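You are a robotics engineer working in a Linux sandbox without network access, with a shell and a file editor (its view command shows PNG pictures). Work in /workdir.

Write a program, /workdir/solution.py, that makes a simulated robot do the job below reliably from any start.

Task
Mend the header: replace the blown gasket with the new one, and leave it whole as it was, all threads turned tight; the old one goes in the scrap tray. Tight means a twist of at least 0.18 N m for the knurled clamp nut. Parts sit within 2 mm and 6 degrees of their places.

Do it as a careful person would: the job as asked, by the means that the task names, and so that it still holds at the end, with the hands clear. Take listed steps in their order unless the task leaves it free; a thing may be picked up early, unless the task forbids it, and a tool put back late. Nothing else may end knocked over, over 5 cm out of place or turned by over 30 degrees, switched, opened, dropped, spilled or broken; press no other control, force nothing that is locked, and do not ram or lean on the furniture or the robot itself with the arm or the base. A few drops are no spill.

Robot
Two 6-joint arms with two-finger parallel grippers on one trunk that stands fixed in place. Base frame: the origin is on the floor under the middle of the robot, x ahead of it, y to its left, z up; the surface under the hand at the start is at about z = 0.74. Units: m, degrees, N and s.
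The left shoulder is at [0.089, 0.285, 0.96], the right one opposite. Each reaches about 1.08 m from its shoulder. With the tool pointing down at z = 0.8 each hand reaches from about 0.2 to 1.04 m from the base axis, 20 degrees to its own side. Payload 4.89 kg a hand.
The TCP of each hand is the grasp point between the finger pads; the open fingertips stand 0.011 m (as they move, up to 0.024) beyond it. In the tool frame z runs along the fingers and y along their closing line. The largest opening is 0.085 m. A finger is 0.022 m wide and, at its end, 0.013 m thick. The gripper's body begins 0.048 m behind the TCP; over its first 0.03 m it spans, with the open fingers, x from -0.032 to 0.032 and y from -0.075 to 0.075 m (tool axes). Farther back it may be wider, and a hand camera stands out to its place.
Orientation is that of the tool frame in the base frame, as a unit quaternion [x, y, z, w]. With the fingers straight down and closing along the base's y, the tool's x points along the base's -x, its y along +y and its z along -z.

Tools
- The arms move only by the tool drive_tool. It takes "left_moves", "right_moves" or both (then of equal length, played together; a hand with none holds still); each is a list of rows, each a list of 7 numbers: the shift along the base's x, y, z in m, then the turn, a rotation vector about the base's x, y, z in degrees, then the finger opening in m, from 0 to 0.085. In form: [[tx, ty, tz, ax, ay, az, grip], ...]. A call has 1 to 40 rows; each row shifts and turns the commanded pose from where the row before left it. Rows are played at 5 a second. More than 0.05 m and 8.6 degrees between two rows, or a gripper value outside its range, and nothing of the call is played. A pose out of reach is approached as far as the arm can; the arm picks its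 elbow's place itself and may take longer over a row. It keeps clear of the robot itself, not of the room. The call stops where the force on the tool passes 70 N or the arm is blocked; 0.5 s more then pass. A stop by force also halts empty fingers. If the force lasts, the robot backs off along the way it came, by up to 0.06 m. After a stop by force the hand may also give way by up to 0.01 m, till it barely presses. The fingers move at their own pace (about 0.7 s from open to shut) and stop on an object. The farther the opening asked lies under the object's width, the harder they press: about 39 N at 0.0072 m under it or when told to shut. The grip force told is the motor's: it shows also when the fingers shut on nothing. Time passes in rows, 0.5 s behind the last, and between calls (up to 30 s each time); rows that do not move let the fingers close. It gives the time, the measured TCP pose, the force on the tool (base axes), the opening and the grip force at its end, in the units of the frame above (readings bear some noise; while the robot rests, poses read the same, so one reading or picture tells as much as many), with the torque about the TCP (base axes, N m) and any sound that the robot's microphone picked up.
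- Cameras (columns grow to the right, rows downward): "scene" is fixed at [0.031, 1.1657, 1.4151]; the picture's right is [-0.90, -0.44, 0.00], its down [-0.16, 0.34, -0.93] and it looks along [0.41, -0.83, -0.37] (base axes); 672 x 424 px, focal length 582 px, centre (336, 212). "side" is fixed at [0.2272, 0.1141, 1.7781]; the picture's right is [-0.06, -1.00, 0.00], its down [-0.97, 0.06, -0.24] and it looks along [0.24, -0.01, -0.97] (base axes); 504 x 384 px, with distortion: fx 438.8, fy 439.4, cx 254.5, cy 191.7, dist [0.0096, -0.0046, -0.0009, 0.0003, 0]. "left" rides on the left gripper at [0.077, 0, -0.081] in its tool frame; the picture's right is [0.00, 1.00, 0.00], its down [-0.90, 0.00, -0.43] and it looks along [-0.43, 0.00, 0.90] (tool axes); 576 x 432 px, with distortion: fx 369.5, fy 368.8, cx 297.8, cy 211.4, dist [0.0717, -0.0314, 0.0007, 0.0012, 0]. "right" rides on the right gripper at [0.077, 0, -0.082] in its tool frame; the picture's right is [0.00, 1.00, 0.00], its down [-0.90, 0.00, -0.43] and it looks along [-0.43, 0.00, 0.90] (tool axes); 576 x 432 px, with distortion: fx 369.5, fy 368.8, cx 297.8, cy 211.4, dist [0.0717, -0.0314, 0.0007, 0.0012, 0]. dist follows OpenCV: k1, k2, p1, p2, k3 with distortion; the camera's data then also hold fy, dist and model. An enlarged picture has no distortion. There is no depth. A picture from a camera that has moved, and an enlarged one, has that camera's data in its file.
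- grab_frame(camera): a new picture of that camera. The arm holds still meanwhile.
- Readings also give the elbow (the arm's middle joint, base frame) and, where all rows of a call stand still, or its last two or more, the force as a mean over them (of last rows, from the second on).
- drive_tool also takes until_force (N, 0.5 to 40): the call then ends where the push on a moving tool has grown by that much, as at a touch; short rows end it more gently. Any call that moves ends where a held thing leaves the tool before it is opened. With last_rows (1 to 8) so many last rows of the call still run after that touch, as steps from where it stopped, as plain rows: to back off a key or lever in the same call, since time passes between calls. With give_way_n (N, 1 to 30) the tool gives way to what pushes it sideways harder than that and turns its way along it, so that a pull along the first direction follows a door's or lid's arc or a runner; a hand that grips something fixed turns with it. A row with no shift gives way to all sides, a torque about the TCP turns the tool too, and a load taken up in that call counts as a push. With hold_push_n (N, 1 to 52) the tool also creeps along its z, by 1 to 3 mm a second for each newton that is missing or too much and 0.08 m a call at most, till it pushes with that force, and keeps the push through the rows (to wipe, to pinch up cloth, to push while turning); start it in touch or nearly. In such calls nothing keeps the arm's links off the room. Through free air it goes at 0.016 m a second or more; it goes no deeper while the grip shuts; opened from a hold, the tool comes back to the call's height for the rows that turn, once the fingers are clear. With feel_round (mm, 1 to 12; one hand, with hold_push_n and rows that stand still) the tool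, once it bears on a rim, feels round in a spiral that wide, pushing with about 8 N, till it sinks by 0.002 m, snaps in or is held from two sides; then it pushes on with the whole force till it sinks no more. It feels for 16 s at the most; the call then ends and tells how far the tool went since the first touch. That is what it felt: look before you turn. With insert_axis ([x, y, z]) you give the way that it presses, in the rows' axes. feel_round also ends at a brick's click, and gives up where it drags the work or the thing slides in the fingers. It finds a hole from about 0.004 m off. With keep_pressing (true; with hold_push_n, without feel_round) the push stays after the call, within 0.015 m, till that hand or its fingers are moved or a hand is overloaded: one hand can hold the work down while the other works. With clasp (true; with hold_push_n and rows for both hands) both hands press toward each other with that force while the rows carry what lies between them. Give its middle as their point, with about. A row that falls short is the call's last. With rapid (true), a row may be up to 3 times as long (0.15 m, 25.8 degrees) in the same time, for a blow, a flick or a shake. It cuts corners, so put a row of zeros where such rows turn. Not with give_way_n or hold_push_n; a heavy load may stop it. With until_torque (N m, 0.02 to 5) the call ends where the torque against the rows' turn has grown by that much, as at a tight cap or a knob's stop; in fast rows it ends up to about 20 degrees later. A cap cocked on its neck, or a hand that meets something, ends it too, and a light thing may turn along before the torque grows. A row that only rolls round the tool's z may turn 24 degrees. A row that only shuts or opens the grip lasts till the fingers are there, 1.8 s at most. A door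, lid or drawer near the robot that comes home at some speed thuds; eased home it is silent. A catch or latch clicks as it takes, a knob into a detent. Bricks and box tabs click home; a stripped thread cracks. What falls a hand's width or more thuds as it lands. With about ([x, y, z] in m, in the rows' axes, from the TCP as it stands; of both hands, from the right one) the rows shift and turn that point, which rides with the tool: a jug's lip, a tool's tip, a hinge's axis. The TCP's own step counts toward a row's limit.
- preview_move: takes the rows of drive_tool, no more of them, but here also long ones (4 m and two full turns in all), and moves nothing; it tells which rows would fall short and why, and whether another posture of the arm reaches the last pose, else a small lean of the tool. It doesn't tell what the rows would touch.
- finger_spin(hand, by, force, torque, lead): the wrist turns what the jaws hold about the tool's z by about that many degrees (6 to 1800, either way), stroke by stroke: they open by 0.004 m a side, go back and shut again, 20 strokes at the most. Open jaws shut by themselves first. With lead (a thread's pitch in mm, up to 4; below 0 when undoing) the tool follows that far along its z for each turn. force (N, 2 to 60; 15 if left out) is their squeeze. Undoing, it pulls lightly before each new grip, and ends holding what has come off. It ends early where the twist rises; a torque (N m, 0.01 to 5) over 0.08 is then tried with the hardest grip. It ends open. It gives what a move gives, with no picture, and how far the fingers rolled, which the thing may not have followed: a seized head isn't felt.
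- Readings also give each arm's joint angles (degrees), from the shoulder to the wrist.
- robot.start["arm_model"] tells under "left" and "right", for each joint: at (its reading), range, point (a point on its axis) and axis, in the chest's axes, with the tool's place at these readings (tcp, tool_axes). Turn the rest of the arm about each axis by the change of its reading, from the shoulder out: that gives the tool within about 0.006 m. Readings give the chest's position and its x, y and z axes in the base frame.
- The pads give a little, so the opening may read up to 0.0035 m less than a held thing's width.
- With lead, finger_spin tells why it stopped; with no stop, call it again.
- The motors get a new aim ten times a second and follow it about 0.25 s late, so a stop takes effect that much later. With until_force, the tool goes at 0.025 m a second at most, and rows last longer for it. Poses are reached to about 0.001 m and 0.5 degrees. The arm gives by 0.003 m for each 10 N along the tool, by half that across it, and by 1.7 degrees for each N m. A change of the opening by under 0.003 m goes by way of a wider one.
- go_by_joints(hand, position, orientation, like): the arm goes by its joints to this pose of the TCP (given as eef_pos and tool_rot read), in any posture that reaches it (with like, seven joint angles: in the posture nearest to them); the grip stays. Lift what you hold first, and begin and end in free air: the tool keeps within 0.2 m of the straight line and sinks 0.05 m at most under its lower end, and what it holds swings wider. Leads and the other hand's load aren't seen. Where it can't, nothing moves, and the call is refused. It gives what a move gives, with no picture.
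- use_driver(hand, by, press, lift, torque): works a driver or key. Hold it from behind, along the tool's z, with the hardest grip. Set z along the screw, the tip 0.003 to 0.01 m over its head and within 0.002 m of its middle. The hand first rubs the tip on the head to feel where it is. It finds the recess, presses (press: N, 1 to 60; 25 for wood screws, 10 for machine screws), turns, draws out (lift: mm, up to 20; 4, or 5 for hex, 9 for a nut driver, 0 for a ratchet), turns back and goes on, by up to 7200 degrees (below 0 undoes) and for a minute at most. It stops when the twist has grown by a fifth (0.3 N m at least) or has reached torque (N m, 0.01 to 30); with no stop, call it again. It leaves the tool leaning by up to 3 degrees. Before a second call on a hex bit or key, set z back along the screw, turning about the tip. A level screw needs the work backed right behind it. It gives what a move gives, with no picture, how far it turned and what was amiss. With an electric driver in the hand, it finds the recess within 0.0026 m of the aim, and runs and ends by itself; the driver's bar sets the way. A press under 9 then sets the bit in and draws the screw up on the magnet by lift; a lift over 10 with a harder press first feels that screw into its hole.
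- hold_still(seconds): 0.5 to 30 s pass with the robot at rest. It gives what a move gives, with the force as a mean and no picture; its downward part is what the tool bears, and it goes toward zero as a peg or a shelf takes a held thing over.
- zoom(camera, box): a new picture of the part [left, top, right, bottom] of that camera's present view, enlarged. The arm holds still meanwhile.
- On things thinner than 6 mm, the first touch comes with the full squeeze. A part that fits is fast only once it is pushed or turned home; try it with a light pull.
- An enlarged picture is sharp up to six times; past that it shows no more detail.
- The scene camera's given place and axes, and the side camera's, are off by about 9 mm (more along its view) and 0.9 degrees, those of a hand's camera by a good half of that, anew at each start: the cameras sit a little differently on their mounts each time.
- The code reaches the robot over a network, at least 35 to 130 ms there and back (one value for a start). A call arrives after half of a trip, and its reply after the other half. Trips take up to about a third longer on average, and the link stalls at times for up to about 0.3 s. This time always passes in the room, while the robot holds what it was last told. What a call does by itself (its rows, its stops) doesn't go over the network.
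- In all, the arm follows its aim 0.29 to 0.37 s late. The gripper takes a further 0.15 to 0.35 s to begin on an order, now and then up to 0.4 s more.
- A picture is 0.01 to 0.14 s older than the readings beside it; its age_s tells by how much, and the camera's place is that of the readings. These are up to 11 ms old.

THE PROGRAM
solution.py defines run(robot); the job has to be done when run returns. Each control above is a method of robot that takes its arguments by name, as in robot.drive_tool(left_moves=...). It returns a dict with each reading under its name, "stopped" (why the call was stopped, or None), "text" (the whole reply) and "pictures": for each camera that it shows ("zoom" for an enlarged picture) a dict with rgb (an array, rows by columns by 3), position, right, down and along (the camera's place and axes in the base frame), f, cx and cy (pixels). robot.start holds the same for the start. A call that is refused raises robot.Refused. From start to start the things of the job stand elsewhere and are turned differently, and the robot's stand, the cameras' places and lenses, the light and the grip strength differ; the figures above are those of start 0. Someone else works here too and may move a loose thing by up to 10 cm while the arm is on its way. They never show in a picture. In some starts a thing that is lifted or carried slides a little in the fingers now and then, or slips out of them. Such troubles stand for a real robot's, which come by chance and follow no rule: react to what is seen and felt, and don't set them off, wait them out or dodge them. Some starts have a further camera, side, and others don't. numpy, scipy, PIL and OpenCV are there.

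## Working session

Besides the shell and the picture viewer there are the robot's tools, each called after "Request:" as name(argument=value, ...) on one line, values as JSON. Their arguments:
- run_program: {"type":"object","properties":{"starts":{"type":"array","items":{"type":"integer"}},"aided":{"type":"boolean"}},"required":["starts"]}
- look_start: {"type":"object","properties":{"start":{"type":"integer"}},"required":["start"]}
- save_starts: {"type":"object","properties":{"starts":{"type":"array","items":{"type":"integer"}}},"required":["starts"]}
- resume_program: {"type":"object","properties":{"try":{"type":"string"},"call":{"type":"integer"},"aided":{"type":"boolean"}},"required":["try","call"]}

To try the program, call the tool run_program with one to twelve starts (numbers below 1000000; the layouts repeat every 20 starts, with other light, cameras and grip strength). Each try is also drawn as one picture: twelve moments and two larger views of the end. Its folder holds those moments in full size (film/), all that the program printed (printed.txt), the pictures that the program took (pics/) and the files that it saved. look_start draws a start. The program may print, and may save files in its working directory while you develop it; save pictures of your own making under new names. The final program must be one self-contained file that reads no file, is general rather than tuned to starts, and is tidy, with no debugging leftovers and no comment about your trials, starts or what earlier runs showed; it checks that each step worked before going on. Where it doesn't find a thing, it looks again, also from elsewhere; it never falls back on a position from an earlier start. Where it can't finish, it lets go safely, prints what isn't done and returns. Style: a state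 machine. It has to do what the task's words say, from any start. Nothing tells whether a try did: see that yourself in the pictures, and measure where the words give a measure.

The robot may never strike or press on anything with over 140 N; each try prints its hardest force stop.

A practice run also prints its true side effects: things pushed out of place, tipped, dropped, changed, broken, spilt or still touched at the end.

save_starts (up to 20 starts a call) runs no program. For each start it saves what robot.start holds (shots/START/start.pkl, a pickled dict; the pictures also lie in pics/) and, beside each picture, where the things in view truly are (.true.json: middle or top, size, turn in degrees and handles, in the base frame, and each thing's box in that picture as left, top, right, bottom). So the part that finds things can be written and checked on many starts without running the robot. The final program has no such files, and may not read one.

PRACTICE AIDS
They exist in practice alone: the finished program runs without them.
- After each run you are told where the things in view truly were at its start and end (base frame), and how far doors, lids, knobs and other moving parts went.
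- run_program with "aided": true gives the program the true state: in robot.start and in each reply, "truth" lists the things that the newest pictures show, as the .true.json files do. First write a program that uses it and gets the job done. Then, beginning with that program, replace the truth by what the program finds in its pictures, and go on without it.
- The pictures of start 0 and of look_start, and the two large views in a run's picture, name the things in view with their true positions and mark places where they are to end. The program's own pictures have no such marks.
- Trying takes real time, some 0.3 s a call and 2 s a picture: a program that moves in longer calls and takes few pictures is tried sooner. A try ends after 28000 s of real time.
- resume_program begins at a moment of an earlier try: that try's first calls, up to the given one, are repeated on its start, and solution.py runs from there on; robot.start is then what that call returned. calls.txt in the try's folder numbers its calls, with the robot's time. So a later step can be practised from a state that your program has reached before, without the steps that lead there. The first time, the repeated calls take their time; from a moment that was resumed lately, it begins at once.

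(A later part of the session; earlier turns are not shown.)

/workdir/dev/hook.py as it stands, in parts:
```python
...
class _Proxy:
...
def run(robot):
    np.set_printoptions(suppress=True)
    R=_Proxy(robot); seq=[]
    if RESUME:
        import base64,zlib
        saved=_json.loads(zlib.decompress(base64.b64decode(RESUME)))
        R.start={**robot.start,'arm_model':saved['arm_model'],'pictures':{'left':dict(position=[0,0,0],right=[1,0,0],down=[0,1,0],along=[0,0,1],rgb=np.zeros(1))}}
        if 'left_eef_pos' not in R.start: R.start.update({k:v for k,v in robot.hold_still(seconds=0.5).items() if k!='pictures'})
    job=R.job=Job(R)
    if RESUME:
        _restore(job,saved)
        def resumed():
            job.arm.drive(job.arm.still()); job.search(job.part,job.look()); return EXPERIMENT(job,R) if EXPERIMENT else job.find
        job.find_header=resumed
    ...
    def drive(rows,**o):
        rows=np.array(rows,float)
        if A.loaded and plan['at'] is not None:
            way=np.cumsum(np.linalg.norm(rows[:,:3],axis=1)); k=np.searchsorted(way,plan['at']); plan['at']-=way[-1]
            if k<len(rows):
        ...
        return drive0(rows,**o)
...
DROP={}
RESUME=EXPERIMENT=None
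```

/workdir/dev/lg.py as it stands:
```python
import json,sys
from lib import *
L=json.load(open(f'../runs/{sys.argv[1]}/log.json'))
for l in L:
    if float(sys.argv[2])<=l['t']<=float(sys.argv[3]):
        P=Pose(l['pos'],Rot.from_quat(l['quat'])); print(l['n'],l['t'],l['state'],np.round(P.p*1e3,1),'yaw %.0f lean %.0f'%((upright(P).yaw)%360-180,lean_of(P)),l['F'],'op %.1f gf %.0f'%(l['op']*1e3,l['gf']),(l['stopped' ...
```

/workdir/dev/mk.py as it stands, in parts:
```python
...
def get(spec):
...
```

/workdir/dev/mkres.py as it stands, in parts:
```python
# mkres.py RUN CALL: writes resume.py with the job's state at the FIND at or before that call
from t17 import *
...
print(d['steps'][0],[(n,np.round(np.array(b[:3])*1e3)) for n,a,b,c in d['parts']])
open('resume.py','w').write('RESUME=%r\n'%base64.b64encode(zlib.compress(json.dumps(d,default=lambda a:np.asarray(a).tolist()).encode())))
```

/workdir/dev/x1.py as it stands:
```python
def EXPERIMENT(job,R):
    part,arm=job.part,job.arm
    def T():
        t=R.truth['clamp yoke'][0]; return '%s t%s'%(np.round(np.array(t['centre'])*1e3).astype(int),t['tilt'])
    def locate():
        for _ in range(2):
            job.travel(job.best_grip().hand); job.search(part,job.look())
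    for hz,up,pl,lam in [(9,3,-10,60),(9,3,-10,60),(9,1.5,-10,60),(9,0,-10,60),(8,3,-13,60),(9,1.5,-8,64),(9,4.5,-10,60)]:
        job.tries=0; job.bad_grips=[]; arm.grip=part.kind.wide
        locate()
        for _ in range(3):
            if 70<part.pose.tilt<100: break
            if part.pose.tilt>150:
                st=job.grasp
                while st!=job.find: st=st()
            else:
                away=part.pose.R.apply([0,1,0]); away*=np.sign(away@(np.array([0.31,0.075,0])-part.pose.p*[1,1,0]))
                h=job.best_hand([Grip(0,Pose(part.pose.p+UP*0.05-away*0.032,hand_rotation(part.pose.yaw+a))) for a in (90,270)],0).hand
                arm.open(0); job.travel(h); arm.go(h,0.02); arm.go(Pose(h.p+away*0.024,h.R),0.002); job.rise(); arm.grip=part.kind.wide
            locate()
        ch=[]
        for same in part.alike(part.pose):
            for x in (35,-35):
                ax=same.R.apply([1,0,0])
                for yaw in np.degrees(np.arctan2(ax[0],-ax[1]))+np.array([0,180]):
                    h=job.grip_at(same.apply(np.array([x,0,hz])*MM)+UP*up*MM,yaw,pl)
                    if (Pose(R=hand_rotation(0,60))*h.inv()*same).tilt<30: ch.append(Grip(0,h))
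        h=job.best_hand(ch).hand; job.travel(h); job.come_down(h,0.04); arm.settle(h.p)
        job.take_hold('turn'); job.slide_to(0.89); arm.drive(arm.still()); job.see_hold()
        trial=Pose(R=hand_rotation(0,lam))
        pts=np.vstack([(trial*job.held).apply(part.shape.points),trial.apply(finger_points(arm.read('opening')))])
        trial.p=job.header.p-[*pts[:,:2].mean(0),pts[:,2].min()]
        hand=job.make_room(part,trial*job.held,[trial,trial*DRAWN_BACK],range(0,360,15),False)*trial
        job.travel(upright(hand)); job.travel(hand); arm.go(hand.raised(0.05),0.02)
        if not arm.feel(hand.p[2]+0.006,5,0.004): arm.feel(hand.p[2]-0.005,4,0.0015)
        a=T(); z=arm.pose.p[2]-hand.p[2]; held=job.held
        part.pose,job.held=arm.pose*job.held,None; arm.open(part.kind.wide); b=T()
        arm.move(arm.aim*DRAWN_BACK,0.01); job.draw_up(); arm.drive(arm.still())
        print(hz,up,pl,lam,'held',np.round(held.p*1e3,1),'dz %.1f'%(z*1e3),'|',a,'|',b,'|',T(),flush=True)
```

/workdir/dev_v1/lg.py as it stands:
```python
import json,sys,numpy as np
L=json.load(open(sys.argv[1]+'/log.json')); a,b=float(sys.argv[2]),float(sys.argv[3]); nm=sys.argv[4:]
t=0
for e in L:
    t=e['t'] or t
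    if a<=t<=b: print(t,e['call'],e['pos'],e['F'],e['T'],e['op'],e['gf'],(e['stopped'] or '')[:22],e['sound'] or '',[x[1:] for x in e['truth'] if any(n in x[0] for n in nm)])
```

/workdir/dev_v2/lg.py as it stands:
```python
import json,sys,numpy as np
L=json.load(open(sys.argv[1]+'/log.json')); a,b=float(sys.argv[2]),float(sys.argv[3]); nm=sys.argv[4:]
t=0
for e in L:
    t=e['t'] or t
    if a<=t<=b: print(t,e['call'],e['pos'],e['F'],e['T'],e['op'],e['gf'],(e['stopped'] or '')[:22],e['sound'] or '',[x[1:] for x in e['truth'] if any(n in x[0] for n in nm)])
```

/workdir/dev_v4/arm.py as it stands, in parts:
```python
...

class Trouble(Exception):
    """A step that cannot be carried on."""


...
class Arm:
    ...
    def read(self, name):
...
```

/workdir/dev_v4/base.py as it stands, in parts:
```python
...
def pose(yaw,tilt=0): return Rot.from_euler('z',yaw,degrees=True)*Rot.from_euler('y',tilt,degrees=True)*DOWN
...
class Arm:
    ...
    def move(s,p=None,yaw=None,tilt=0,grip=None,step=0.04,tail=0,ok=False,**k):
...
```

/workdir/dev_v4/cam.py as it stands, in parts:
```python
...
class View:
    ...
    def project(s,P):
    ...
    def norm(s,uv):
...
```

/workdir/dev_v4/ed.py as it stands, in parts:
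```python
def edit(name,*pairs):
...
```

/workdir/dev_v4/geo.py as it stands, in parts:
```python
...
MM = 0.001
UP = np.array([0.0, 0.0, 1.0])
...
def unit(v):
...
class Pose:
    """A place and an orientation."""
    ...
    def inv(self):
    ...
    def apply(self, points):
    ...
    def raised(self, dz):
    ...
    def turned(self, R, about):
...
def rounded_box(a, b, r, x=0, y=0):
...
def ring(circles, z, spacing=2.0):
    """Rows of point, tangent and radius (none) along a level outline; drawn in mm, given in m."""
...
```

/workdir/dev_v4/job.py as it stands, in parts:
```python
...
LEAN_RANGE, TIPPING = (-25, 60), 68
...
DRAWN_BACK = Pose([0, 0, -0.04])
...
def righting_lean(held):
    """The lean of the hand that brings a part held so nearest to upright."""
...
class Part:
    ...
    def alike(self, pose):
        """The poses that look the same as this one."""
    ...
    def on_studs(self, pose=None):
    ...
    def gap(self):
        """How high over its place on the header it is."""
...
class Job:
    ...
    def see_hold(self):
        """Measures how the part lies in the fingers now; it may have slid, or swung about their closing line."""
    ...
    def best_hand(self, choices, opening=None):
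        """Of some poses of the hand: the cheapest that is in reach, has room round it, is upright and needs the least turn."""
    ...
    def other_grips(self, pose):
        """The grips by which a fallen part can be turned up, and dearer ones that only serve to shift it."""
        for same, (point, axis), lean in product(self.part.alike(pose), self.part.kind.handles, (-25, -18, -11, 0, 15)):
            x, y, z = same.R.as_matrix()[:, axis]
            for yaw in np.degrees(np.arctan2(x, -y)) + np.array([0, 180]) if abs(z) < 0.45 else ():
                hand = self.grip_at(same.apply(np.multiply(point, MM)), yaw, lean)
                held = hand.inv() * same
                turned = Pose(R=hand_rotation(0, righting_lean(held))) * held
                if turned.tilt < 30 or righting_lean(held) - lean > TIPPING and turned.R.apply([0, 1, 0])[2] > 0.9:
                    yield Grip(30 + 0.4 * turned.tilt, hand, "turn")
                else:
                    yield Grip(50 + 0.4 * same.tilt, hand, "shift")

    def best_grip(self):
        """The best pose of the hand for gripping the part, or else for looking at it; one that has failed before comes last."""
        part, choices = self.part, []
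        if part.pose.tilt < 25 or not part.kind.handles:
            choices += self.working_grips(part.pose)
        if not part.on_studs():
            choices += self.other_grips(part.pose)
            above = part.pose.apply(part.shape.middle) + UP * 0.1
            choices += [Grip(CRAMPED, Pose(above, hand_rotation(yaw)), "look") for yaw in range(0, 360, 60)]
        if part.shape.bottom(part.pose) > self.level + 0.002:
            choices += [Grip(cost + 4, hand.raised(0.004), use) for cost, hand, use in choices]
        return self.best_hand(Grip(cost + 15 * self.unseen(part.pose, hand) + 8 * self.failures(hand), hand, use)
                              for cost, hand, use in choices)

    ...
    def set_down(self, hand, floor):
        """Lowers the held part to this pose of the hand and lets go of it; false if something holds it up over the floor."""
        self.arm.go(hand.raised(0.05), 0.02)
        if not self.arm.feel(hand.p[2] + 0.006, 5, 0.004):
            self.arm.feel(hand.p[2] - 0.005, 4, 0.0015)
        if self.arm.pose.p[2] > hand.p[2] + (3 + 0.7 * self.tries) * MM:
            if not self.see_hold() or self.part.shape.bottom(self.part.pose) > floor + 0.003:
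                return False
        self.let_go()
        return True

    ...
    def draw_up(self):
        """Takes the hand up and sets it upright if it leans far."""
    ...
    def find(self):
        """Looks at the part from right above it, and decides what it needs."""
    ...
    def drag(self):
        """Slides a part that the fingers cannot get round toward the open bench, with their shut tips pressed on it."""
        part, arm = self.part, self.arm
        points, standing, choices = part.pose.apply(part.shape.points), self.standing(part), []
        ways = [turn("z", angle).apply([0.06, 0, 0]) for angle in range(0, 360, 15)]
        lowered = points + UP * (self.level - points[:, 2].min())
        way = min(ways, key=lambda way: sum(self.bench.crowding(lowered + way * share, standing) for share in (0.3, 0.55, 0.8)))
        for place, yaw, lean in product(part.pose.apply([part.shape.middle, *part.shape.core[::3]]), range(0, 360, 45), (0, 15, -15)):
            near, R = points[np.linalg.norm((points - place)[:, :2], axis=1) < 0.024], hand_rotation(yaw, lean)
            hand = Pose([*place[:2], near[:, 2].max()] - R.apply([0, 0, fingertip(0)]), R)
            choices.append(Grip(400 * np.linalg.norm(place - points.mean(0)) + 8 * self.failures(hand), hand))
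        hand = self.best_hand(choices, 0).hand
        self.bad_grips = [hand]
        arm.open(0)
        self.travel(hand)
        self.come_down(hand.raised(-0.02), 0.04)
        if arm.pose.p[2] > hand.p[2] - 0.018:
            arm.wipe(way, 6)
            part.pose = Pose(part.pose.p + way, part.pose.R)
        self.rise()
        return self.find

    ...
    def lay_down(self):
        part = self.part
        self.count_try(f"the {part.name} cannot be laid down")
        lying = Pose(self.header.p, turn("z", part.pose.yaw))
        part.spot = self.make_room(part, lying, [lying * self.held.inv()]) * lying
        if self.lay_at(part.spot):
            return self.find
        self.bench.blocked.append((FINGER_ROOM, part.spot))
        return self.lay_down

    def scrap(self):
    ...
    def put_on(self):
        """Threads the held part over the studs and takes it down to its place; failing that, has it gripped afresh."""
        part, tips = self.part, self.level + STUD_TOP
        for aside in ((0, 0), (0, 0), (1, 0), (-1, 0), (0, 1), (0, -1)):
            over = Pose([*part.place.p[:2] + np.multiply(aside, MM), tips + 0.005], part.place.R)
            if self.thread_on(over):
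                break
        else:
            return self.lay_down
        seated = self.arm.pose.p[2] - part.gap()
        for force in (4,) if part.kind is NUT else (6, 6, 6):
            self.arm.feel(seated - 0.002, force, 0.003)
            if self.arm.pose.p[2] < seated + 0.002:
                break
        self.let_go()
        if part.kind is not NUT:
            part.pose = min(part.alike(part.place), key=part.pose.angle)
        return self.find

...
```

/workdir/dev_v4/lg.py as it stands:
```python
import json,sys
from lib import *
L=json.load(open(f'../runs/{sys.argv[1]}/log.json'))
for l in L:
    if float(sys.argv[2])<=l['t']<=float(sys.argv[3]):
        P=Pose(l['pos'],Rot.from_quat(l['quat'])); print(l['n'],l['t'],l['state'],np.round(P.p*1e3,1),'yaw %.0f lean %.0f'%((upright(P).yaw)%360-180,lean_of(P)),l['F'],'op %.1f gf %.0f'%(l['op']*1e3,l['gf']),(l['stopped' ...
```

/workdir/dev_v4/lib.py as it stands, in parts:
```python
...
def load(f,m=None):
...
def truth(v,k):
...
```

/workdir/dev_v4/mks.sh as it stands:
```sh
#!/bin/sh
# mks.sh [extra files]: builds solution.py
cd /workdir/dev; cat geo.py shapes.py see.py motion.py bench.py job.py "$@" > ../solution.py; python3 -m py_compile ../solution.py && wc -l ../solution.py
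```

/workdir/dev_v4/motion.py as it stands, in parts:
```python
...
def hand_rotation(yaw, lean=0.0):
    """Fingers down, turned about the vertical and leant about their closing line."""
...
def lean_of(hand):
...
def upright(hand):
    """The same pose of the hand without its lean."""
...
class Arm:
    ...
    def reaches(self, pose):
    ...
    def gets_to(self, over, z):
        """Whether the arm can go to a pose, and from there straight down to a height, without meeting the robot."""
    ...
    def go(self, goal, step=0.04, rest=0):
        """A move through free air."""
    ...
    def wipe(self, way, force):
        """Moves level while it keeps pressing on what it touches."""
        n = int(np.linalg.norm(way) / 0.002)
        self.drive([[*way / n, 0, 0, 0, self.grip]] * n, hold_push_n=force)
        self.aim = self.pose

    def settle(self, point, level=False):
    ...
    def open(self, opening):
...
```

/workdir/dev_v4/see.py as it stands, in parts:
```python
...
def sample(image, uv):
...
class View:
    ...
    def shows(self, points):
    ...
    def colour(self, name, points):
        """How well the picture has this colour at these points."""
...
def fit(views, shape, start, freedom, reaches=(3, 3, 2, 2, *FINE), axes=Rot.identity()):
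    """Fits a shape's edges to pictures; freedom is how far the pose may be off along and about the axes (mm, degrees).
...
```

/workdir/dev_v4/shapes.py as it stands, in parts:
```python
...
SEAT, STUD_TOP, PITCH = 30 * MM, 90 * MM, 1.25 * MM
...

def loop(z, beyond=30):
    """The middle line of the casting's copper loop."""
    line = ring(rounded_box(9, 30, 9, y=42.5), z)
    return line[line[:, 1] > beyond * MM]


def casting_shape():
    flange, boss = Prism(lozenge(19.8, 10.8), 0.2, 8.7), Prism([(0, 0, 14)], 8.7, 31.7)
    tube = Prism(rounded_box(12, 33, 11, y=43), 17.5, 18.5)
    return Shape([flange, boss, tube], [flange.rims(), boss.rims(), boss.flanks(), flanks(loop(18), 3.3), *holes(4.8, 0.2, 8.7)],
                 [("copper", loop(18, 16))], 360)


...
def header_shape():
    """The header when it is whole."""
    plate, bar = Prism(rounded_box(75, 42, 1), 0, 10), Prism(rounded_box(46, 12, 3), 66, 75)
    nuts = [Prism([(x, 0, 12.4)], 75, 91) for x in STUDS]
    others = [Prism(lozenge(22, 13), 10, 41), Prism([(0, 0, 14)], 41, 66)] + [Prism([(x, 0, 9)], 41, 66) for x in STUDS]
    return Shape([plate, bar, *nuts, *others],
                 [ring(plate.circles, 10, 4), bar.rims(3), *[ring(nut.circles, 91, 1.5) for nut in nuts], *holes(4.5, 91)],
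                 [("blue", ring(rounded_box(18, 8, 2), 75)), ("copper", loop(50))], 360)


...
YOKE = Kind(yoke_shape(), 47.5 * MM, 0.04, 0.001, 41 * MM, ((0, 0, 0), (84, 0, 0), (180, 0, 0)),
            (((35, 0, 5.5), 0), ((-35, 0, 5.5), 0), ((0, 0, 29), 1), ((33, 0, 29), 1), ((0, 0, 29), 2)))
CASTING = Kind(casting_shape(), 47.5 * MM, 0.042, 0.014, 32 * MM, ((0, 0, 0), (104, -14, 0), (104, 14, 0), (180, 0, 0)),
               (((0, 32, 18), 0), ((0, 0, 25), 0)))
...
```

```bash
cd /workdir/dev; python3 - <<'E'
s=open('x1.py').read()
s=s.replace("[(9,3,-10,60),(9,3,-10,60),(9,1.5,-10,60),(9,0,-10,60),(8,3,-13,60),(9,1.5,-8,64),(9,4.5,-10,60)]","[(9,3,-10,60),(9,1.5,-10,60),(9,0,-10,60),(8,3,-13,60),(7,3,-18,60),(11,3,-7,60),(9,3,-10,60)]")
s=s.replace("for _ in range(3):\n            if 70<part.pose.tilt<100: break\n            if part.pose.tilt>150:","for _ in range(5):\n            if 70<part.pose.tilt<100 and part.pose.p[2]<0.751: break\n            if part.pose.tilt>30:")
s=s.replace("[trial,trial*DRAWN_BACK]","[trial,Pose(trial.p+[0.04,0,0.01],trial.R)]")
s=s.replace("arm.move(arm.aim*DRAWN_BACK,0.01); job.draw_up()","back=unit(arm.aim.R.apply([0,0,-1])*[1,1,0]); c=''\n        for d in (0.004,0.004,0.007,0.015):\n            c+=' '+str(arm.move(Pose(arm.aim.p+back*d+UP*d*0.06,arm.aim.R),0.002) or '')+T().split()[-1]\n        job.draw_up()")
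s=s.replace("'|',b,'|'","'|',b,c,'|'")
s=s.replace("h=job.best_hand(ch).hand;","h=job.best_hand(ch).hand; print('start',T(),end=' ');")
open('x1.py','w').write(s)
E
python3 -c "
from lib import *
print(hand_rotation(0,60).apply([0,0,1]))"; ./mks.sh hook.py resume.py x1.py
```

```text
[-0.87  0.   -0.5 ]
1798 ../solution.py
```

Request:
resume_program(try="029_start53", call=248, aided=true)

```text
start 53: the program ran to its end; ended at 1526 s after 508 calls; force stops 2, the hardest at 80 N; side effects: none; picture: runs/031_start53/film.png
truly, at the start (base frame, m): new gasket middle [0.465, -0.073, 0.759], turned -74.0 degrees; header casting middle [0.456, 0.075, 0.788], turned -90.0 degrees; clamp yoke middle [0.427, 0.075, 0.798], turned -90.0 degrees; knurled clamp nut middle [0.427, 0.11, 0.823], turned -90.0 degrees; knurled clamp nut middle [0.427, 0.04, 0.823], turned -90.0 degrees; blown gasket middle [0.427, 0.075, 0.771], turned -90.0 degrees; scrap tray top [0.326, -0.123, 0.744], turned -86.0 degrees; wet header leaflet middle [0.633, 0.005, 0.873], turned -89.0 degrees; whistle leaflet middle [0.631, -0.435, 0.873], turned -90.0 degrees; gasket rest middle [0.465, -0.073, 0.749], turned -74.0 degrees; whistle lever middle [0.333, -0.309, 0.764], turned -90.0 degrees; scrap tray middle [0.326, -0.123, 0.751], turned -86.0 degrees
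truly, at the end (base frame, m): new gasket middle [0.461, -0.072, 0.759], turned -88.0 degrees; header casting middle [0.456, 0.075, 0.788], turned -90.0 degrees; clamp yoke middle [0.317, 0.132, 0.751], turned 23.0 degrees; knurled clamp nut middle [0.279, 0.158, 0.748], turned 68.0 degrees; knurled clamp nut middle [0.287, -0.02, 0.748], turned 85.0 degrees; blown gasket middle [0.428, 0.075, 0.771], turned -90.0 degrees; scrap tray top [0.326, -0.124, 0.744], turned -87.0 degrees; scrap tray middle [0.326, -0.124, 0.751], turned -87.0 degrees; gasket rest middle [0.465, -0.073, 0.749], turned -74.0 degrees; whistle leaflet middle [0.631, -0.435, 0.873], turned -90.0 degrees; whistle bell middle [0.333, -0.535, 0.773], turned -90.0 degrees; spacer sleeve middle [0.333, -0.47, 0.771], turned -90.0 degrees; wet header leaflet middle [0.633, 0.005, 0.873], turned -89.0 degrees; acorn nut middle [0.339, -0.413, 0.763], turned -90.0 degrees; whistle parts board middle [0.299, -0.435, 0.753], turned -90.0 degrees; valve spring middle [0.263, -0.26, 0.759], turned -90.0 degrees
start [302  -2 751] t83 9 3 -10 60 held [-7.9 35.  20.6] dz 1.1 | [328 107 761] t13 | [333 114 751] t83  t83 t83 t83 t83 | [333 114 751] t83
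start [333 114 751] t83 9 1.5 -10 60 held [-8.6 35.  21.2] dz 0.8 | [328 107 761] t13 | [328 107 759] t16  t14 t10 t7 t0 | [325 110 751] t83
start [325 110 751] t83 9 0 -10 60 held [-8.7 35.  19.9] dz 0.8 | [328 106 762] t13 | [330 124 751] t83  t83 t83 t83 t83 | [330 124 751] t83
start [330 124 751] t83 8 3 -13 60 held [-7.4 35.1 22.7] dz 0.9 | [329 104 761] t10 | [336 121 751] t83  t83 t83 t83 t83 | [336 121 751] t83
start [336 121 751] t83 7 3 -18 60 held [-6.1 35.1 23.2] dz 0.9 | [317 120 762] t5 | [315 137 751] t83  t83 t83 t83 t83 | [315 137 751] t83
start [316 132 751] t83 n run
    try: job.run()
         ~~~~~~~^^
  File "solution.py", line 911, in run
    state = state()
  File "solution.py", line 1721, in g
    return f(*a,**k)
  File "solution.py", line 1699, in resumed
    job.arm.drive(job.arm.still()); job.search(job.part,job.look()); return EXPERIMENT(job,R) if EXPERIMENT else job.find
                                                                            ~~~~~~~~~~^^^^^^^
  File "solution.py", line 1785, in EXPERIMENT
    job.take_hold('turn'); job.slide_to(0.89); arm.drive(arm.still()); job.see_hold()
                                                                       ~~~~~~~~~~~~^^
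  File "solution.py", line 1727, in g
    r=f(*a,**k)
  File "solution.py", line 1091, in see_hold
    guess = hand * self.held.turned(turn("y", swing), UP * PAD)
                   ^^^^^^^^^^^^^^^^
AttributeError: 'NoneType' object has no attribute 'turned'

t 1526 previews 225 {'find': 0, 'drop': 0, 'recover': 0, 'set_right': 0, 'drag': 1, 'back_off': 0}
```

```bash
cd /workdir/dev; python3 - <<'E'
import json
from lib import *
L=json.load(open('../runs/031_start53/log.json'))
for i,l in enumerate(L):
    if l['stopped'] and 'as much as was asked' not in l['stopped']:
        for m in L[i-1:i+1]:
            P=Pose(m['pos'],Rot.from_quat(m['quat'])); print(m['n'],m['t'],m['state'],np.round(P.p*1e3,1),'yaw %.0f lean %.1f'%((upright(P).yaw)%360-180,lean_of(P)),m['F'],(m['stopped'] or '')[:150])
E
cat > x2.py <<'E'
def EXPERIMENT(job,R):
    part,arm=job.part,job.arm
    def T():
        t=R.truth['clamp yoke'][0]; return '%s y%s t%s'%(np.round(np.array(t['centre'])*1e3).astype(int),t['yaw'],t['tilt'])
    for lean in (59,66):
      for x in (0.43,0.40,0.37,0.34):
        print(lean,x,[int(arm.gets_to(Pose([x-0.014,y,0.91],hand_rotation(180,lean)),0.84)) for y in (-0.01,0.04,0.09,0.14,0.175,0.21)])
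    job.tries=0
    st=job.find
    while st!=job.set_right: st=st()
    print('held',T())
    for _ in range(1):
        st=job.put_on(); print('after put_on',st.__name__,T())
    job.find(); print(T(),part.on_studs(),part.gap())
E
./mks.sh hook.py resume.py x2.py
```

```text
480 1476.5 drag [315.9 138.8 788.1] yaw 0 lean 0.1 [0.6, 0.5, -0.4] stopped in row 10 (left hand): the force on the tool changed by as much as was asked; the commanded pose now lies on the row's line, as far along as t
481 1482.3 drag [316.3  91.1 763.8] yaw 0 lean 0.1 [0.0, 0.5, 1.2] stopped in row 26 (left hand): the force on the tool passed its limit at 70 N (the readings are from after the stop); the commanded pose is now the me
502 1515.4 drag [285.2 115.1 784.7] yaw -68 lean -6.5 [-5.1, 7.1, 67.6] 
503 1516.3 drag [285.6 114.6 785.1] yaw -68 lean -6.5 [0.5, -0.9, 2.5] stopped in row 1 (left hand): the force on the tool passed its limit at 80 N (the readings are from after the stop); the commanded pose is now the mea
1770 ../solution.py
```

Request:
resume_program(try="029_start53", call=248, aided=true)

```text
start 53: the program ran to its end; ended at 2190 s after 612 calls; force stops 0; side effects: none; picture: runs/032_start53/film.png
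truly, at the start (base frame, m): new gasket middle [0.465, -0.073, 0.759], turned -74.0 degrees; header casting middle [0.456, 0.075, 0.788], turned -90.0 degrees; clamp yoke middle [0.427, 0.075, 0.798], turned -90.0 degrees; knurled clamp nut middle [0.427, 0.11, 0.823], turned -90.0 degrees; knurled clamp nut middle [0.427, 0.04, 0.823], turned -90.0 degrees; blown gasket middle [0.427, 0.075, 0.771], turned -90.0 degrees; scrap tray top [0.326, -0.123, 0.744], turned -86.0 degrees; wet header leaflet middle [0.633, 0.005, 0.873], turned -89.0 degrees; whistle leaflet middle [0.631, -0.435, 0.873], turned -90.0 degrees; gasket rest middle [0.465, -0.073, 0.749], turned -74.0 degrees; whistle lever middle [0.333, -0.309, 0.764], turned -90.0 degrees; scrap tray middle [0.326, -0.123, 0.751], turned -86.0 degrees
truly, at the end (base frame, m): new gasket middle [0.427, 0.075, 0.771], turned -90.0 degrees; header casting middle [0.456, 0.074, 0.788], turned -90.0 degrees; clamp yoke middle [0.427, 0.075, 0.798], turned 90.0 degrees; knurled clamp nut middle [0.427, 0.11, 0.823], turned 53.0 degrees; knurled clamp nut middle [0.427, 0.04, 0.823], turned 51.0 degrees; blown gasket middle [0.325, -0.121, 0.745], turned -87.0 degrees; scrap tray top [0.326, -0.123, 0.744], turned -86.0 degrees; gasket rest middle [0.465, -0.073, 0.749], turned -74.0 degrees; wet header leaflet middle [0.633, 0.005, 0.873], turned -89.0 degrees; scrap tray middle [0.326, -0.123, 0.751], turned -86.0 degrees; whistle leaflet middle [0.631, -0.435, 0.873], turned -90.0 degrees; whistle bell middle [0.333, -0.535, 0.773], turned -90.0 degrees; spacer sleeve middle [0.333, -0.47, 0.771], turned -90.0 degrees; acorn nut middle [0.339, -0.413, 0.763], turned -90.0 degrees; whistle parts board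 middle [0.299, -0.435, 0.753], turned -90.0 degrees; whistle lever middle [0.333, -0.309, 0.764], turned -90.0 degrees
59 0.43 [1, 1, 1, 1, 1, 1]
59 0.4 [1, 1, 1, 1, 1, 0]
59 0.37 [1, 1, 1, 1, 1, 0]
59 0.34 [1, 1, 1, 1, 0, 0]
66 0.43 [0, 0, 0, 0, 0, 0]
66 0.4 [0, 0, 0, 0, 0, 0]
66 0.37 [1, 0, 0, 0, 0, 0]
66 0.34 [1, 1, 0, 0, 0, 0]
The header is mended.
Traceback (most recent call last):
  File "solution.py", line 1748, in run
    try: job.run()
         ~~~~~~~^^
  File "solution.py", line 911, in run
    state = state()
  File "solution.py", line 1721, in g
    return f(*a,**k)
  File "solution.py", line 1699, in resumed
    job.arm.drive(job.arm.still()); job.search(job.part,job.look()); return EXPERIMENT(job,R) if EXPERIMENT else job.find
                                                                            ~~~~~~~~~~^^^^^^^
  File "solution.py", line 1766, in EXPERIMENT
    while st!=job.set_right: st=st()
                                ~~^^
TypeError: 'NoneType' object is not callable

t 2189 previews 189 {'find': 36, 'drop': 0, 'recover': 0, 'set_right': 0, 'drag': 0, 'back_off': 0}
```

```bash
cd /workdir/dev; python3 tr.py 032_start53 16 0 | cut -c1-220; python3 lg.py 031_start53 1470 1517 yoke | cut -c1-170
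```

```text
== 032_start53
0 FIND_HEADER | askew None | askew 0.85 | p004 search [427 49 804] yaw 95 tilt 0 err [-0 0 -0] -0 tilt 0
565 FIND | grip work cost 1 yaw -84 lean 0 [427 49 852] | p005 search [427 49 804] yaw 95 tilt 1 err [ 0 0 -0] -0 tilt 0
579 GRASP | grip work cost 1 yaw -84 lean 0 [427 50 852]
588 LIFT | p007 hold True [ 0 -0 48] at [426 49 839] yaw 95 tilt 0 err [-0 -0 -1] -0 tilt 0
592 LAY_DOWN | p008 hold True [ 0 -0 48] at [ 444 -175 839] yaw 140 tilt 0 err [-0 0 -1] 0 tilt 1 | stop [0.4498, -0.1748, 0.7881] touch
607 FIND | grip work cost 0 yaw -39 lean 0 [ 449 -174 787] | p009 search [ 449 -174 739] yaw 140 tilt 0 err [ 0 -0 -0] 0 tilt 0
609 FIND | grip work cost 6 yaw -270 lean 0 [427 75 819] | p010 search [427 74 771] yaw -89 tilt 0 err [ 0 0 -0] 0 tilt 0
614 GRASP | grip work cost 5 yaw -270 lean 0 [427 75 819]
623 LIFT | shed_gasket | p013 hold True [ 0 -0 47] at [425 76 841] yaw -89 tilt 0 err [-0 0 -1] 0 tilt 0
630 LAY_DOWN | p014 hold True [ 0 -0 47] at [286 77 841] yaw 135 tilt 0 err [ 0 0 -1] 0 tilt 0 | stop [0.2873, 0.0757, 0.7869] touch
660 FIND | grip work cost 0 yaw -45 lean 0 [287 75 787] | askew None | askew None | p019 search [287 75 739] yaw 134 tilt 0 err [-0 0 -0] -0 tilt 0
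723 FIND | grip work cost 1 yaw -45 lean 0 [287 76 787] | askew None | askew None | p024 search [286 75 739] yaw 134 tilt 1 err [-1 -0 -0] -0 tilt 0
798 FIND | grip work cost 1 yaw -45 lean 0 [286 75 787] | askew None | askew None | p029 search [287 74 739] yaw 134 tilt 1 err [-0 -0 -0] -0 tilt 0
873 FIND | grip work cost 1 yaw -45 lean 0 [287 74 787] | askew None | askew None | p034 search [287 74 739] yaw 134 tilt 1 err [-0 -0 -0] -0 tilt 0
952 FIND | grip work cost 1 yaw -46 lean 0 [287 74 787] | askew None | askew None | p039 search [287 74 740] yaw 134 tilt 2 err [-0 -0 -0] -0 tilt 0
1029 FIND | grip work cost 1 yaw -46 lean 0 [287 74 788] | askew None | askew None | p044 search [288 74 740] yaw 134 tilt 2 err [-0 -0 -0] -0 tilt 0
478 1472.3 drag [315.3 139.2 889.9] yaw 0 lean -0 [-0.1, 0.4, 0.6] op 0.4 gf 29   [[0.315, 0.137, 0.751], 22.0, 83]
479 1473.8 drag [316.  138.6 817.9] yaw 0 lean 0 [-0.4, 0.4, -0.3] op 0.4 gf 28   [[0.315, 0.137, 0.751], 22.0, 83]
480 1476.5 drag [315.9 138.8 788.1] yaw 0 lean 0 [0.6, 0.5, -0.4] op 0.4 gf 28 the force on the tool changed by as much  [[0.315, 0.137, 0.751], 22.0, 83]
481 1482.3 drag [316.3  91.1 763.8] yaw 0 lean 0 [0.0, 0.5, 1.2] op 0.4 gf 28 the force on the tool passed its limit a  [[0.316, 0.132, 0.751], 22.0, 83]
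482 1484.7 drag [317.3  92.8 890. ] yaw 0 lean 0 [0.3, 0.4, -0.1] op 0.4 gf 28   [[0.316, 0.132, 0.751], 22.0, 83]
486 1489.0 drag [287.7  56.1 889.3] yaw -66 lean -18 [0.5, -0.8, 0.7] op 0.4 gf 28   [[0.316, 0.132, 0.751], 22.0, 83]
488 1497.9 drag [ 369.8   55.4 1048.9] yaw -0 lean 20 [0.8, -0.2, 0.3] op 0.4 gf 28   [[0.316, 0.132, 0.751], 22.0, 83]
494 1507.0 drag [286.5 111.5 890.1] yaw -68 lean -18 [0.2, 0.3, 0.0] op 0.4 gf 28   [[0.316, 0.132, 0.751], 22.0, 83]
498 1509.3 drag [285.3 115.  889.4] yaw -68 lean -7 [-0.2, -0.2, -0.5] op 0.4 gf 29   [[0.316, 0.132, 0.751], 22.0, 83]
499 1511.1 drag [284.5 116.1 808. ] yaw -68 lean -7 [0.0, -0.3, 0.4] op 0.4 gf 28   [[0.316, 0.132, 0.751], 22.0, 83]
500 1513.4 drag [285.4 115.8 785.3] yaw -68 lean -7 [-0.7, 0.4, 0.7] op 0.4 gf 29 the force on the tool changed by as much  [[0.316, 0.132, 0.751], 22.0, 83]
501 1514.4 drag [285.3 115.4 784.8] yaw -68 lean -7 [0.3, 7.8, 34.1] op 0.4 gf 30   [[0.316, 0.132, 0.751], 22.0, 83]
502 1515.4 drag [285.2 115.1 784.7] yaw -68 lean -6 [-5.1, 7.1, 67.6] op 0.4 gf 30   [[0.317, 0.132, 0.751], 23.0, 83]
503 1516.3 drag [285.6 114.6 785.1] yaw -68 lean -6 [0.5, -0.9, 2.5] op 0.4 gf 30 the force on the tool passed its limit a  [[0.317, 0.132, 0.751], 23.0, 83]
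```

```bash
cd /workdir/dev; sed -n '/^660/,/^723/p' ../runs/032_start53/trace.txt | cut -c1-130 | head -30; grep -c "FIND casting" ../runs/032_start53/trace.txt; python3 mk.py 3 0.8 032_start53/p015 032_start53/p016 032_start53/p019
```

```text
660 #112 FIND casting the bench at [287.1  75.4 739.3] yaw 135.4 tilt 0.1 err [-0.3 -0.2 -0.3] 0.4 tilt 0
660 #113   grip work cost 0 yaw -45 lean 0 [287.  75. 787.]
662 #115   pic p015_find_casting
662 #115     fit 0.83 paint 0.13 [287.5  75.3 738.7] tilt 1
662 #115     fit 0.83 paint 0.11 [287.4  75.5 739.5] tilt 1
662 #115     fit 0.84 paint 0.13 [287.5  75.3 738.7] tilt 1
662 #115     fit 0.84 paint 0.11 [287.4  75.5 739.5] tilt 1
688 #118   pic p016_find_casting
688 #118   askew None
695 #120   pic p017_find_casting
695 #120     fit 0.77 paint 0.05 [287.6  75.  738.3] tilt 2
695 #120     fit 0.77 paint 0.05 [287.8  74.9 740.3] tilt 2
695 #120     fit 0.80 paint 0.06 [287.8  74.8 737.2] tilt 2
695 #120     fit 0.82 paint 0.05 [288.   74.7 740.3] tilt 2
695 #120     fit 0.46 paint 0.23 [290.4  75.9 771.5] tilt 180
717 #123   pic p018_find_casting
717 #123   askew None
723 #125   pic p019_find_casting
22
```

View /workdir/pics/m.png

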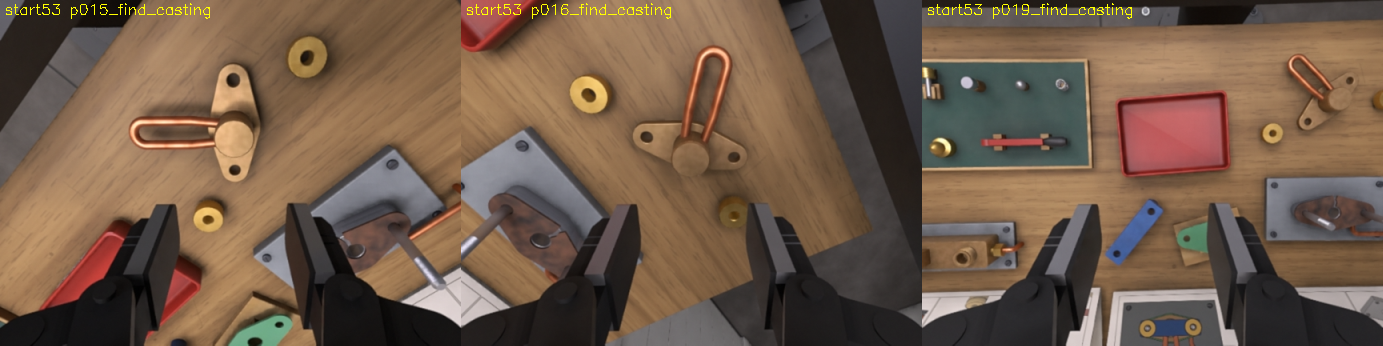

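```bash
cd /workdir/dev; cat > t24.py <<'E'
from lib import *
def off(d,z): 
    L=loop(z,16); n=np.c_[-L[:,4],L[:,3],0*L[:,0]]; return np.vstack([L[:,:3]+s*d*MM*n for s in (-1,1)])
V={'mid':loop(18,16)[:,:3],'1.5':off(1.5,18),'2':off(2,18)}
res=[]
F=sorted(glob.glob('../runs/02[5-9]_*/p*_find_casting.pkl'))[::3]+sorted(glob.glob('../runs/032_*/p*_find_casting.pkl'))[:12]
for f in F:
    try: v=load(f)
    except Exception as e: continue
    T=[t for t in v.truth or [] if t['name']=='header casting' and not t.get('tilt')]
    if not T: continue
    s=fit([v],CASTING.shape,truth(v,'casting')[0],(2,2,1,0,0,2))
    if s.support<0.5: continue
    o=[]
    for k,P in V.items():
        P=s.pose.apply(P); P=P[v.shows(P)]; o.append(v.colour('copper',P).mean() if len(P)>2 else np.nan)
    P=s.pose.apply(V['mid']); t=np.median(sample(v.tint,v.project(P)[None])[0],0)-v.wood
    res.append((o,s.support,v.name,t))
res.sort(key=lambda r:r[0][0])
for r in res[:14]: print(np.round(r[0],2),'%.2f'%r[1],r[2],r[3])
print(len(res),np.nanpercentile([r[0] for r in res],[5,25,50],axis=0))
E
python3 t24.py
```

```text
[0.03 0.26 0.5 ] 0.81 start53/p017_find_casting [0.02 0.1 ]
[0.04 0.3  0.5 ] 0.76 start53/p022_find_casting [0.03 0.1 ]
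[0.12 0.54 0.74] 0.83 start53/p015_find_casting [0.03 0.07]
[0.15 0.55 0.74] 0.83 start53/p025_find_casting [0.05 0.07]
[0.15 0.55 0.73] 0.84 start53/p020_find_casting [0.06 0.07]
[0.37 0.52 0.61] 0.81 start31/p044_find_casting [0.14 0.04]
[0.38 0.62 0.74] 0.74 start52/p048_find_casting [0.13 0.02]
[0.43 0.64 0.76] 0.74 start52/p045_find_casting [0.15 0.02]
[0.43 0.89 0.98] 0.56 start54/p037_find_casting [0.14 0.02]
[0.53 0.97 1.  ] 0.75 start53/p021_find_casting [0.16 0.  ]
[0.55 0.84 0.92] 0.56 start53/p019_find_casting [0.18 0.  ]
[0.55 0.83 0.89] 0.67 start28/p038_find_casting [ 0.16 -0.  ]
[0.57 0.84 0.93] 0.53 start53/p024_find_casting [0.17 0.  ]
[0.57 0.98 1.  ] 0.74 start53/p016_find_casting [0.18 0.  ]
43 [[0.13 0.52 0.62]
 [0.55 0.82 0.87]
 [0.91 0.98 0.98]]
```

```bash
cd /workdir/dev; python3 tr.py 029_start50 22 | cut -c1-230; tail -3 ../runs/029_start50/printed.txt
```

```text
== 029_start50
481 RECOVER | askew 0.79 | p046 search [468 144 747] yaw -77 tilt 15 err [0 0 0] -0 tilt 162 | p049 search [389 245 739] yaw -90 tilt 0 err [ 0 0 -0] -0 tilt 0 | p049 search [428 103 740] yaw -149 tilt 0 err [ 0 -0 0] 0 tilt 0 | p
503 FIND | grip look cost 1000 yaw 0 lean 0 [468 144 848] | p050 search [468 144 746] yaw -77 tilt 15 err [ 0 0 -0] -0 tilt 162
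536 GRASP | grip look cost 1000 yaw 0 lean 0 [469 144 847]
536 DRAG | stop [0.4691, 0.1443, 0.7765] touch
554 FIND | grip look cost 1002 yaw -300 lean 0 [426 187 847] | askew 0.76 | p052 search [466 145 746] yaw -78 tilt 15 err [0 0 0] 0 tilt 163
567 FIND | grip look cost 1000 yaw -240 lean 0 [466 145 848] | p053 search [466 145 746] yaw -78 tilt 15 err [0 0 0] 0 tilt 163
571 GRASP | grip look cost 1000 yaw -240 lean 0 [466 145 847]
571 DRAG | stop [0.4624, 0.1494, 0.7733] touch
589 FIND | grip look cost 1000 yaw -240 lean 0 [436 197 847] | p054 search [449 175 740] yaw -77 tilt 0 err [-0 0 0] 0 tilt 180
592 FIND | grip look cost 1000 yaw -240 lean 0 [450 175 842] | p055 search [450 175 740] yaw -77 tilt 0 err [0 0 0] 0 tilt 180
598 GRASP | grip look cost 1000 yaw -240 lean 0 [450 175 842]
598 DRAG | stop [0.4497, 0.1751, 0.7659] touch
619 FIND | grip look cost 1000 yaw 0 lean 0 [435 233 842] | p056 search [439 220 740] yaw -78 tilt 0 err [-0 -0 0] -0 tilt 180
621 GRASP | grip work cost 10 yaw -78 lean 0 [439 221 762]
638 FIND | grip work cost 12 yaw -258 lean 0 [440 221 762] | p058 search [440 220 740] yaw -78 tilt 0 err [-0 -0 0] -0 tilt 180
646 GRASP | grip work cost 13 yaw -258 lean 0 [441 221 762]
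658 FIND | grip work cost 18 yaw -258 lean 20 [440 226 764] | p060 search [441 221 740] yaw -78 tilt 0 err [0 0 0] -0 tilt 180
663 GRASP | grip work cost 18 yaw -258 lean 20 [440 227 764]
673 FIND | grip work cost 24 yaw -258 lean 0 [441 221 762] | p062 search [441 220 740] yaw -78 tilt 0 err [-0 -0 0] -0 tilt 180
678 GRASP | grip work cost 26 yaw -258 lean 0 [442 220 762]
678 DRAG | stop [0.4422, 0.2206, 0.7657] touch
698 FIND | grip work cost 1 yaw -258 lean 0 [442 280 762] | p063 search [445 253 740] yaw -77 tilt 0 err [0 0 0] 0 tilt 180
Stopped: the old gasket does not get to the tray. Not done: old gasket to the tray, new gasket to the header, casting to the header, yoke to the header, first nut to the header, second nut to the header.
t 876 previews 176 {'find': 33, 'drop': 2, 'recover': 2, 'set_right': 0, 'drag': 8, 'back_off': 0}
```

```bash
cd /workdir/dev; python3 lg.py 029_start50 621 660 blown | cut -c1-170; sed -n '/^621/,/^646/p' ../runs/029_start50/trace.txt | cut -c1-130 | head -14; python3 mk.py 3 0.8 029_start50/p056 029_start50/p057 029_start50/p059
```

```text
334 621.3 find [434.4 233.5 888.4] yaw -0 lean -0 [-0.4, 0.4, 0.1] op 56.5 gf 0   [[0.44, 0.221, 0.741], -78.0, 180]
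337 629.3 grasp [439.2 220.9 890.6] yaw -78 lean -0 [0.8, -1.1, 0.5] op 56.5 gf 0   [[0.44, 0.221, 0.741], -78.0, 180]
338 631.0 grasp [439.9 221.8 800.9] yaw -78 lean -0 [0.6, 0.7, 0.1] op 56.5 gf 0   [[0.44, 0.221, 0.741], -78.0, 180]
339 633.7 grasp [439.7 221.  763.1] yaw -78 lean -0 [-0.7, 0.1, -0.7] op 56.5 gf 0   [[0.44, 0.221, 0.741], -78.0, 180]
341 635.9 grasp [439.7 221.  764.8] yaw -78 lean -0 [0.1, 0.2, 3.9] op 36.4 gf 1   [[0.441, 0.221, 0.741], -78.0, 180]
342 637.6 grasp [439.6 221.  764.9] yaw -78 lean -0 [0.3, -0.1, -0.5] op 56.6 gf 0   [[0.441, 0.221, 0.741], -78.0, 180]
344 640.5 find [438.5 221.9 891.2] yaw -78 lean -0 [0.0, -0.6, 0.0] op 56.6 gf 0   [[0.441, 0.221, 0.741], -78.0, 180]
345 646.2 find [439.5 221.4 891. ] yaw 101 lean -0 [1.2, -0.1, -0.6] op 56.6 gf 0   [[0.441, 0.221, 0.741], -78.0, 180]
348 648.8 grasp [441.1 220.4 801.9] yaw 101 lean -0 [0.1, 0.3, -0.2] op 56.6 gf 0   [[0.441, 0.221, 0.741], -78.0, 180]
349 651.8 grasp [440.3 220.2 760.7] yaw 101 lean -0 [-0.4, 0.0, 0.5] op 56.6 gf 0   [[0.441, 0.221, 0.741], -78.0, 180]
350 652.7 grasp [440.6 221.5 760.6] yaw 101 lean -0 [0.6, -0.6, -0.4] op 56.6 gf 0   [[0.441, 0.221, 0.741], -78.0, 180]
352 653.8 grasp [441.1 220.3 760.9] yaw 101 lean -0 [0.3, 0.7, -0.2] op 56.6 gf 0   [[0.441, 0.221, 0.741], -78.0, 180]
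353 656.1 grasp [442.  220.5 765. ] yaw 101 lean 0 [0.7, -0.1, 8.7] op 34.9 gf 1   [[0.441, 0.221, 0.741], -78.0, 180]
354 658.1 grasp [442.  220.5 765. ] yaw 101 lean 0 [-0.7, -0.4, -0.4] op 56.9 gf 0   [[0.441, 0.221, 0.741], -78.0, 180]
621 #335   pic p056_find_oldgasket
621 #335     fit 0.77 paint 0.98 [439.5 220.7 740.6] tilt 0
621 #335     fit 0.77 paint 0.98 [439.5 220.7 740.7] tilt 0
621 #335   search old gasket at [439.5 220.7 740.7] yaw -78.2 tilt 0.4 err [-0.5 -0.3  0.7] -0.2 tilt 180
621 #335 GRASP old gasket the tray at [439.5 220.7 740.7] yaw -78.2 tilt 0.4 err [-0.5 -0.3  0.7] -0.2 tilt 180
621 #336   grip work cost 10 yaw -78 lean 0 [439. 221. 762.]
634 #340   pic p057_grasp_oldgasket
634 #340     fit 0.71 paint 0.97 [439.6 221.  740.6] tilt 0
634 #340     fit 0.73 paint 0.97 [439.7 221.  740.7] tilt 0
638 #342 FIND old gasket the tray at [439.7 221.  740.7] yaw -78.3 tilt 0.4 err [-1.4 -0.   0.7] -0.3 tilt 180
638 #343   grip work cost 12 yaw -258 lean 0 [440. 221. 762.]
646 #346   pic p058_find_oldgasket
```

View /workdir/pics/m.png

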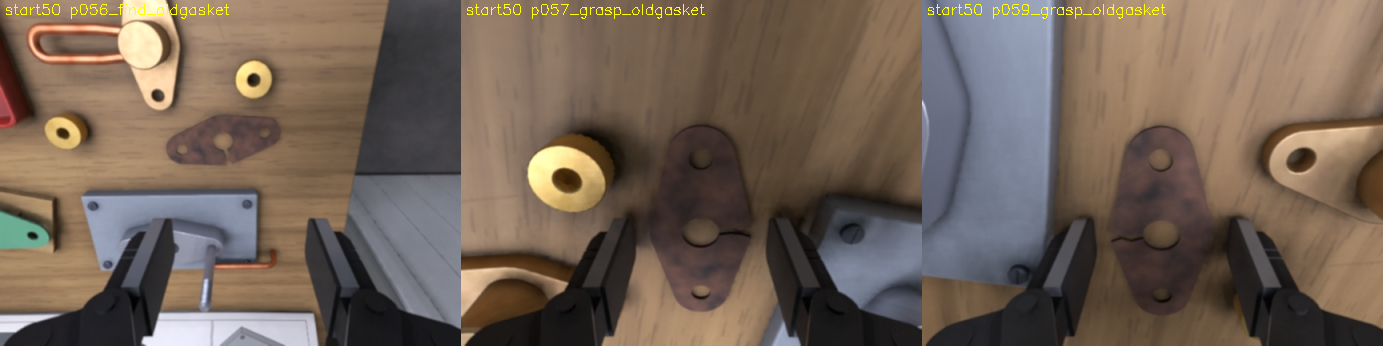

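```bash
cd /workdir/dev; cat ed.py; python3 - <<'E'
from ed import *
edit('shapes',
('''def loop(z, beyond=30):
    """The middle line of the casting's copper loop."""
    line = ring(rounded_box(9, 30, 9, y=42.5), z)
    return line[line[:, 1] > beyond * MM]
''','''def loop(z, beyond=30, aside=0):
    """A line along the casting's copper loop."""
    line = ring(rounded_box(9 + aside, 30 + aside, 9 + aside, y=42.5), z)
    return line[line[:, 1] > beyond * MM]


def copper(z, beyond):
    """Where the loop shows its colour: either side of the highlight along its middle."""
    return "copper", np.vstack([loop(z, beyond, aside)[::2] for aside in (-2, 2)])
'''),
('[("copper", loop(18, 16))]','[copper(18, 16)]'),
('("copper", loop(50))]','copper(50, 30)]'))
edit('motion',
('''        n = int(np.linalg.norm(way) / 0.002)
        self.drive([[*way / n, 0, 0, 0, self.grip]] * n, hold_push_n=force)
        self.aim = self.pose
''','''        self.go(self.aim.raised(-force * GIVE))
        self.move(Pose(self.aim.p + way, self.aim.R), 0.003, until_force=2 * force)
'''),
('"""Moves level while it keeps pressing on what it touches."""','"""Presses on what it touches and moves level, till that runs into something."""'),
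('class Trouble(Exception):','GIVE = 0.3 * MM  # how far the arm gives for each newton\n\n\nclass Trouble(Exception):'))
edit('job',
('''                if turned.tilt < 30 or righting_lean(held) - lean > TIPPING and turned.R.apply([0, 1, 0])[2] > 0.9:
                    yield''','''                ends_up = self.threads(held) if self.part.kind is YOKE else turned.tilt < 30
                if ends_up or righting_lean(held) - lean > TIPPING and turned.R.apply([0, 1, 0])[2] > 0.9:
                    yield'''),
('''    def best_grip(self):''','''    def threads(self, held):
        """Whether a part held so can go straight onto the studs."""
        over = Pose([*self.part.place.p[:2], self.level + STUD_TOP - 0.016], self.part.place.R)
        return held.tilt > 112 and abs(held.R.apply(UP)[1]) < 0.2 and any(self.arm.reaches(same * held.inv()) for same in self.part.alike(over))

    def best_grip(self):'''),
('''        self.see_hold()
        if self.use != "work" or''','''        self.see_hold()
        if self.part.kind is YOKE and self.use == "turn" and self.threads(self.held):
            return self.put_on  # held by a leg it would topple on the bench; the studs keep it upright
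        if self.use != "work" or'''),
('''        seated = self.arm.pose.p[2] - part.gap()
''','''        seated = self.arm.pose.p[2] - (part.gap() if self.use == "work" else 0.008)
'''),
('''            return self.lay_down
        seated''','''            return self.lay_down if self.use == "work" else self.set_right
        seated'''),
('''            arm.wipe(way, 6)
            part.pose = Pose(part.pose.p + way, part.pose.R)
''','''            arm.wipe(way, 7)
            part.pose = Pose(part.pose.p + (arm.pose.p - hand.p) * [1, 1, 0], part.pose.R)
'''))
s=open('hook.py').read()
s=s.replace("saved=_json.loads(zlib.decompress(base64.b64decode(RESUME)))","saved=_json.loads(zlib.decompress(base64.b64decode(RESUME[min(RESUME,key=lambda t:abs(t-robot.start['t']))])))")
s=s.replace("RESUME=EXPERIMENT=None","RESUME={}; EXPERIMENT=None")
open('hook.py','w').write(s)
s=open('mkres.py').read()
s=s.replace("open('resume.py','w').write('RESUME=%r\\n'%base64","t=[float(l.split()[1]) for l in open(f'../runs/{run}/calls.txt') if l.split()[0]==str(call)][0]\nopen('resume.py','a').write('RESUME[%r]='%t+'%r\\n'%base64")
open('mkres.py','w').write(s)
E
grep -m2 "FIND yoke" ../runs/029_start53/trace.txt | cut -c1-60;  grep -m1 DROP ../runs/029_start53/trace.txt; grep -m1 "FIND old" ../runs/029_start52/trace.txt | cut -c1-60; grep -m1 "FIND first" ../runs/029_start52/trace.txt | cut -c1-80;  grep -m1 "FIND yoke" ../runs/029_start52/trace.txt | cut -c1-80
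```

```text
def edit(name,*pairs):
    s=open(name if name.endswith('.py') else '/workdir/dev/'+name+'.py').read()
    for a,b in pairs:
        assert s.count(a)==1,(name,s.count(a),a[:60])
        s=s.replace(a,b)
    open(name if name.endswith('.py') else '/workdir/dev/'+name+'.py','w').write(s)
def between(name,a,b):
    s=open(name if name.endswith('.py') else '/workdir/dev/'+name+'.py').read(); i=s.index(a); return s[i:s.index(b,i)] if b else s[i:]
288 #121 FIND yoke the bench at [426.9  74.8 780.3] yaw -89.
329 #149 FIND yoke the bench at [496.9   1.2 773.2] yaw -141
311 #139   DROP yoke [ 0.435 -0.035  0.888]
333 #183 FIND old gasket the tray at [876.8 124.9 769.5] yaw
33 #27 FIND first nut the bench at [876.9  89.9 814.5] yaw -89.9 tilt 0.0 err [-
268 #126 FIND yoke the bench at [876.8 124.9 780.5] yaw -89.9 tilt 0.0 err [-0.2
```

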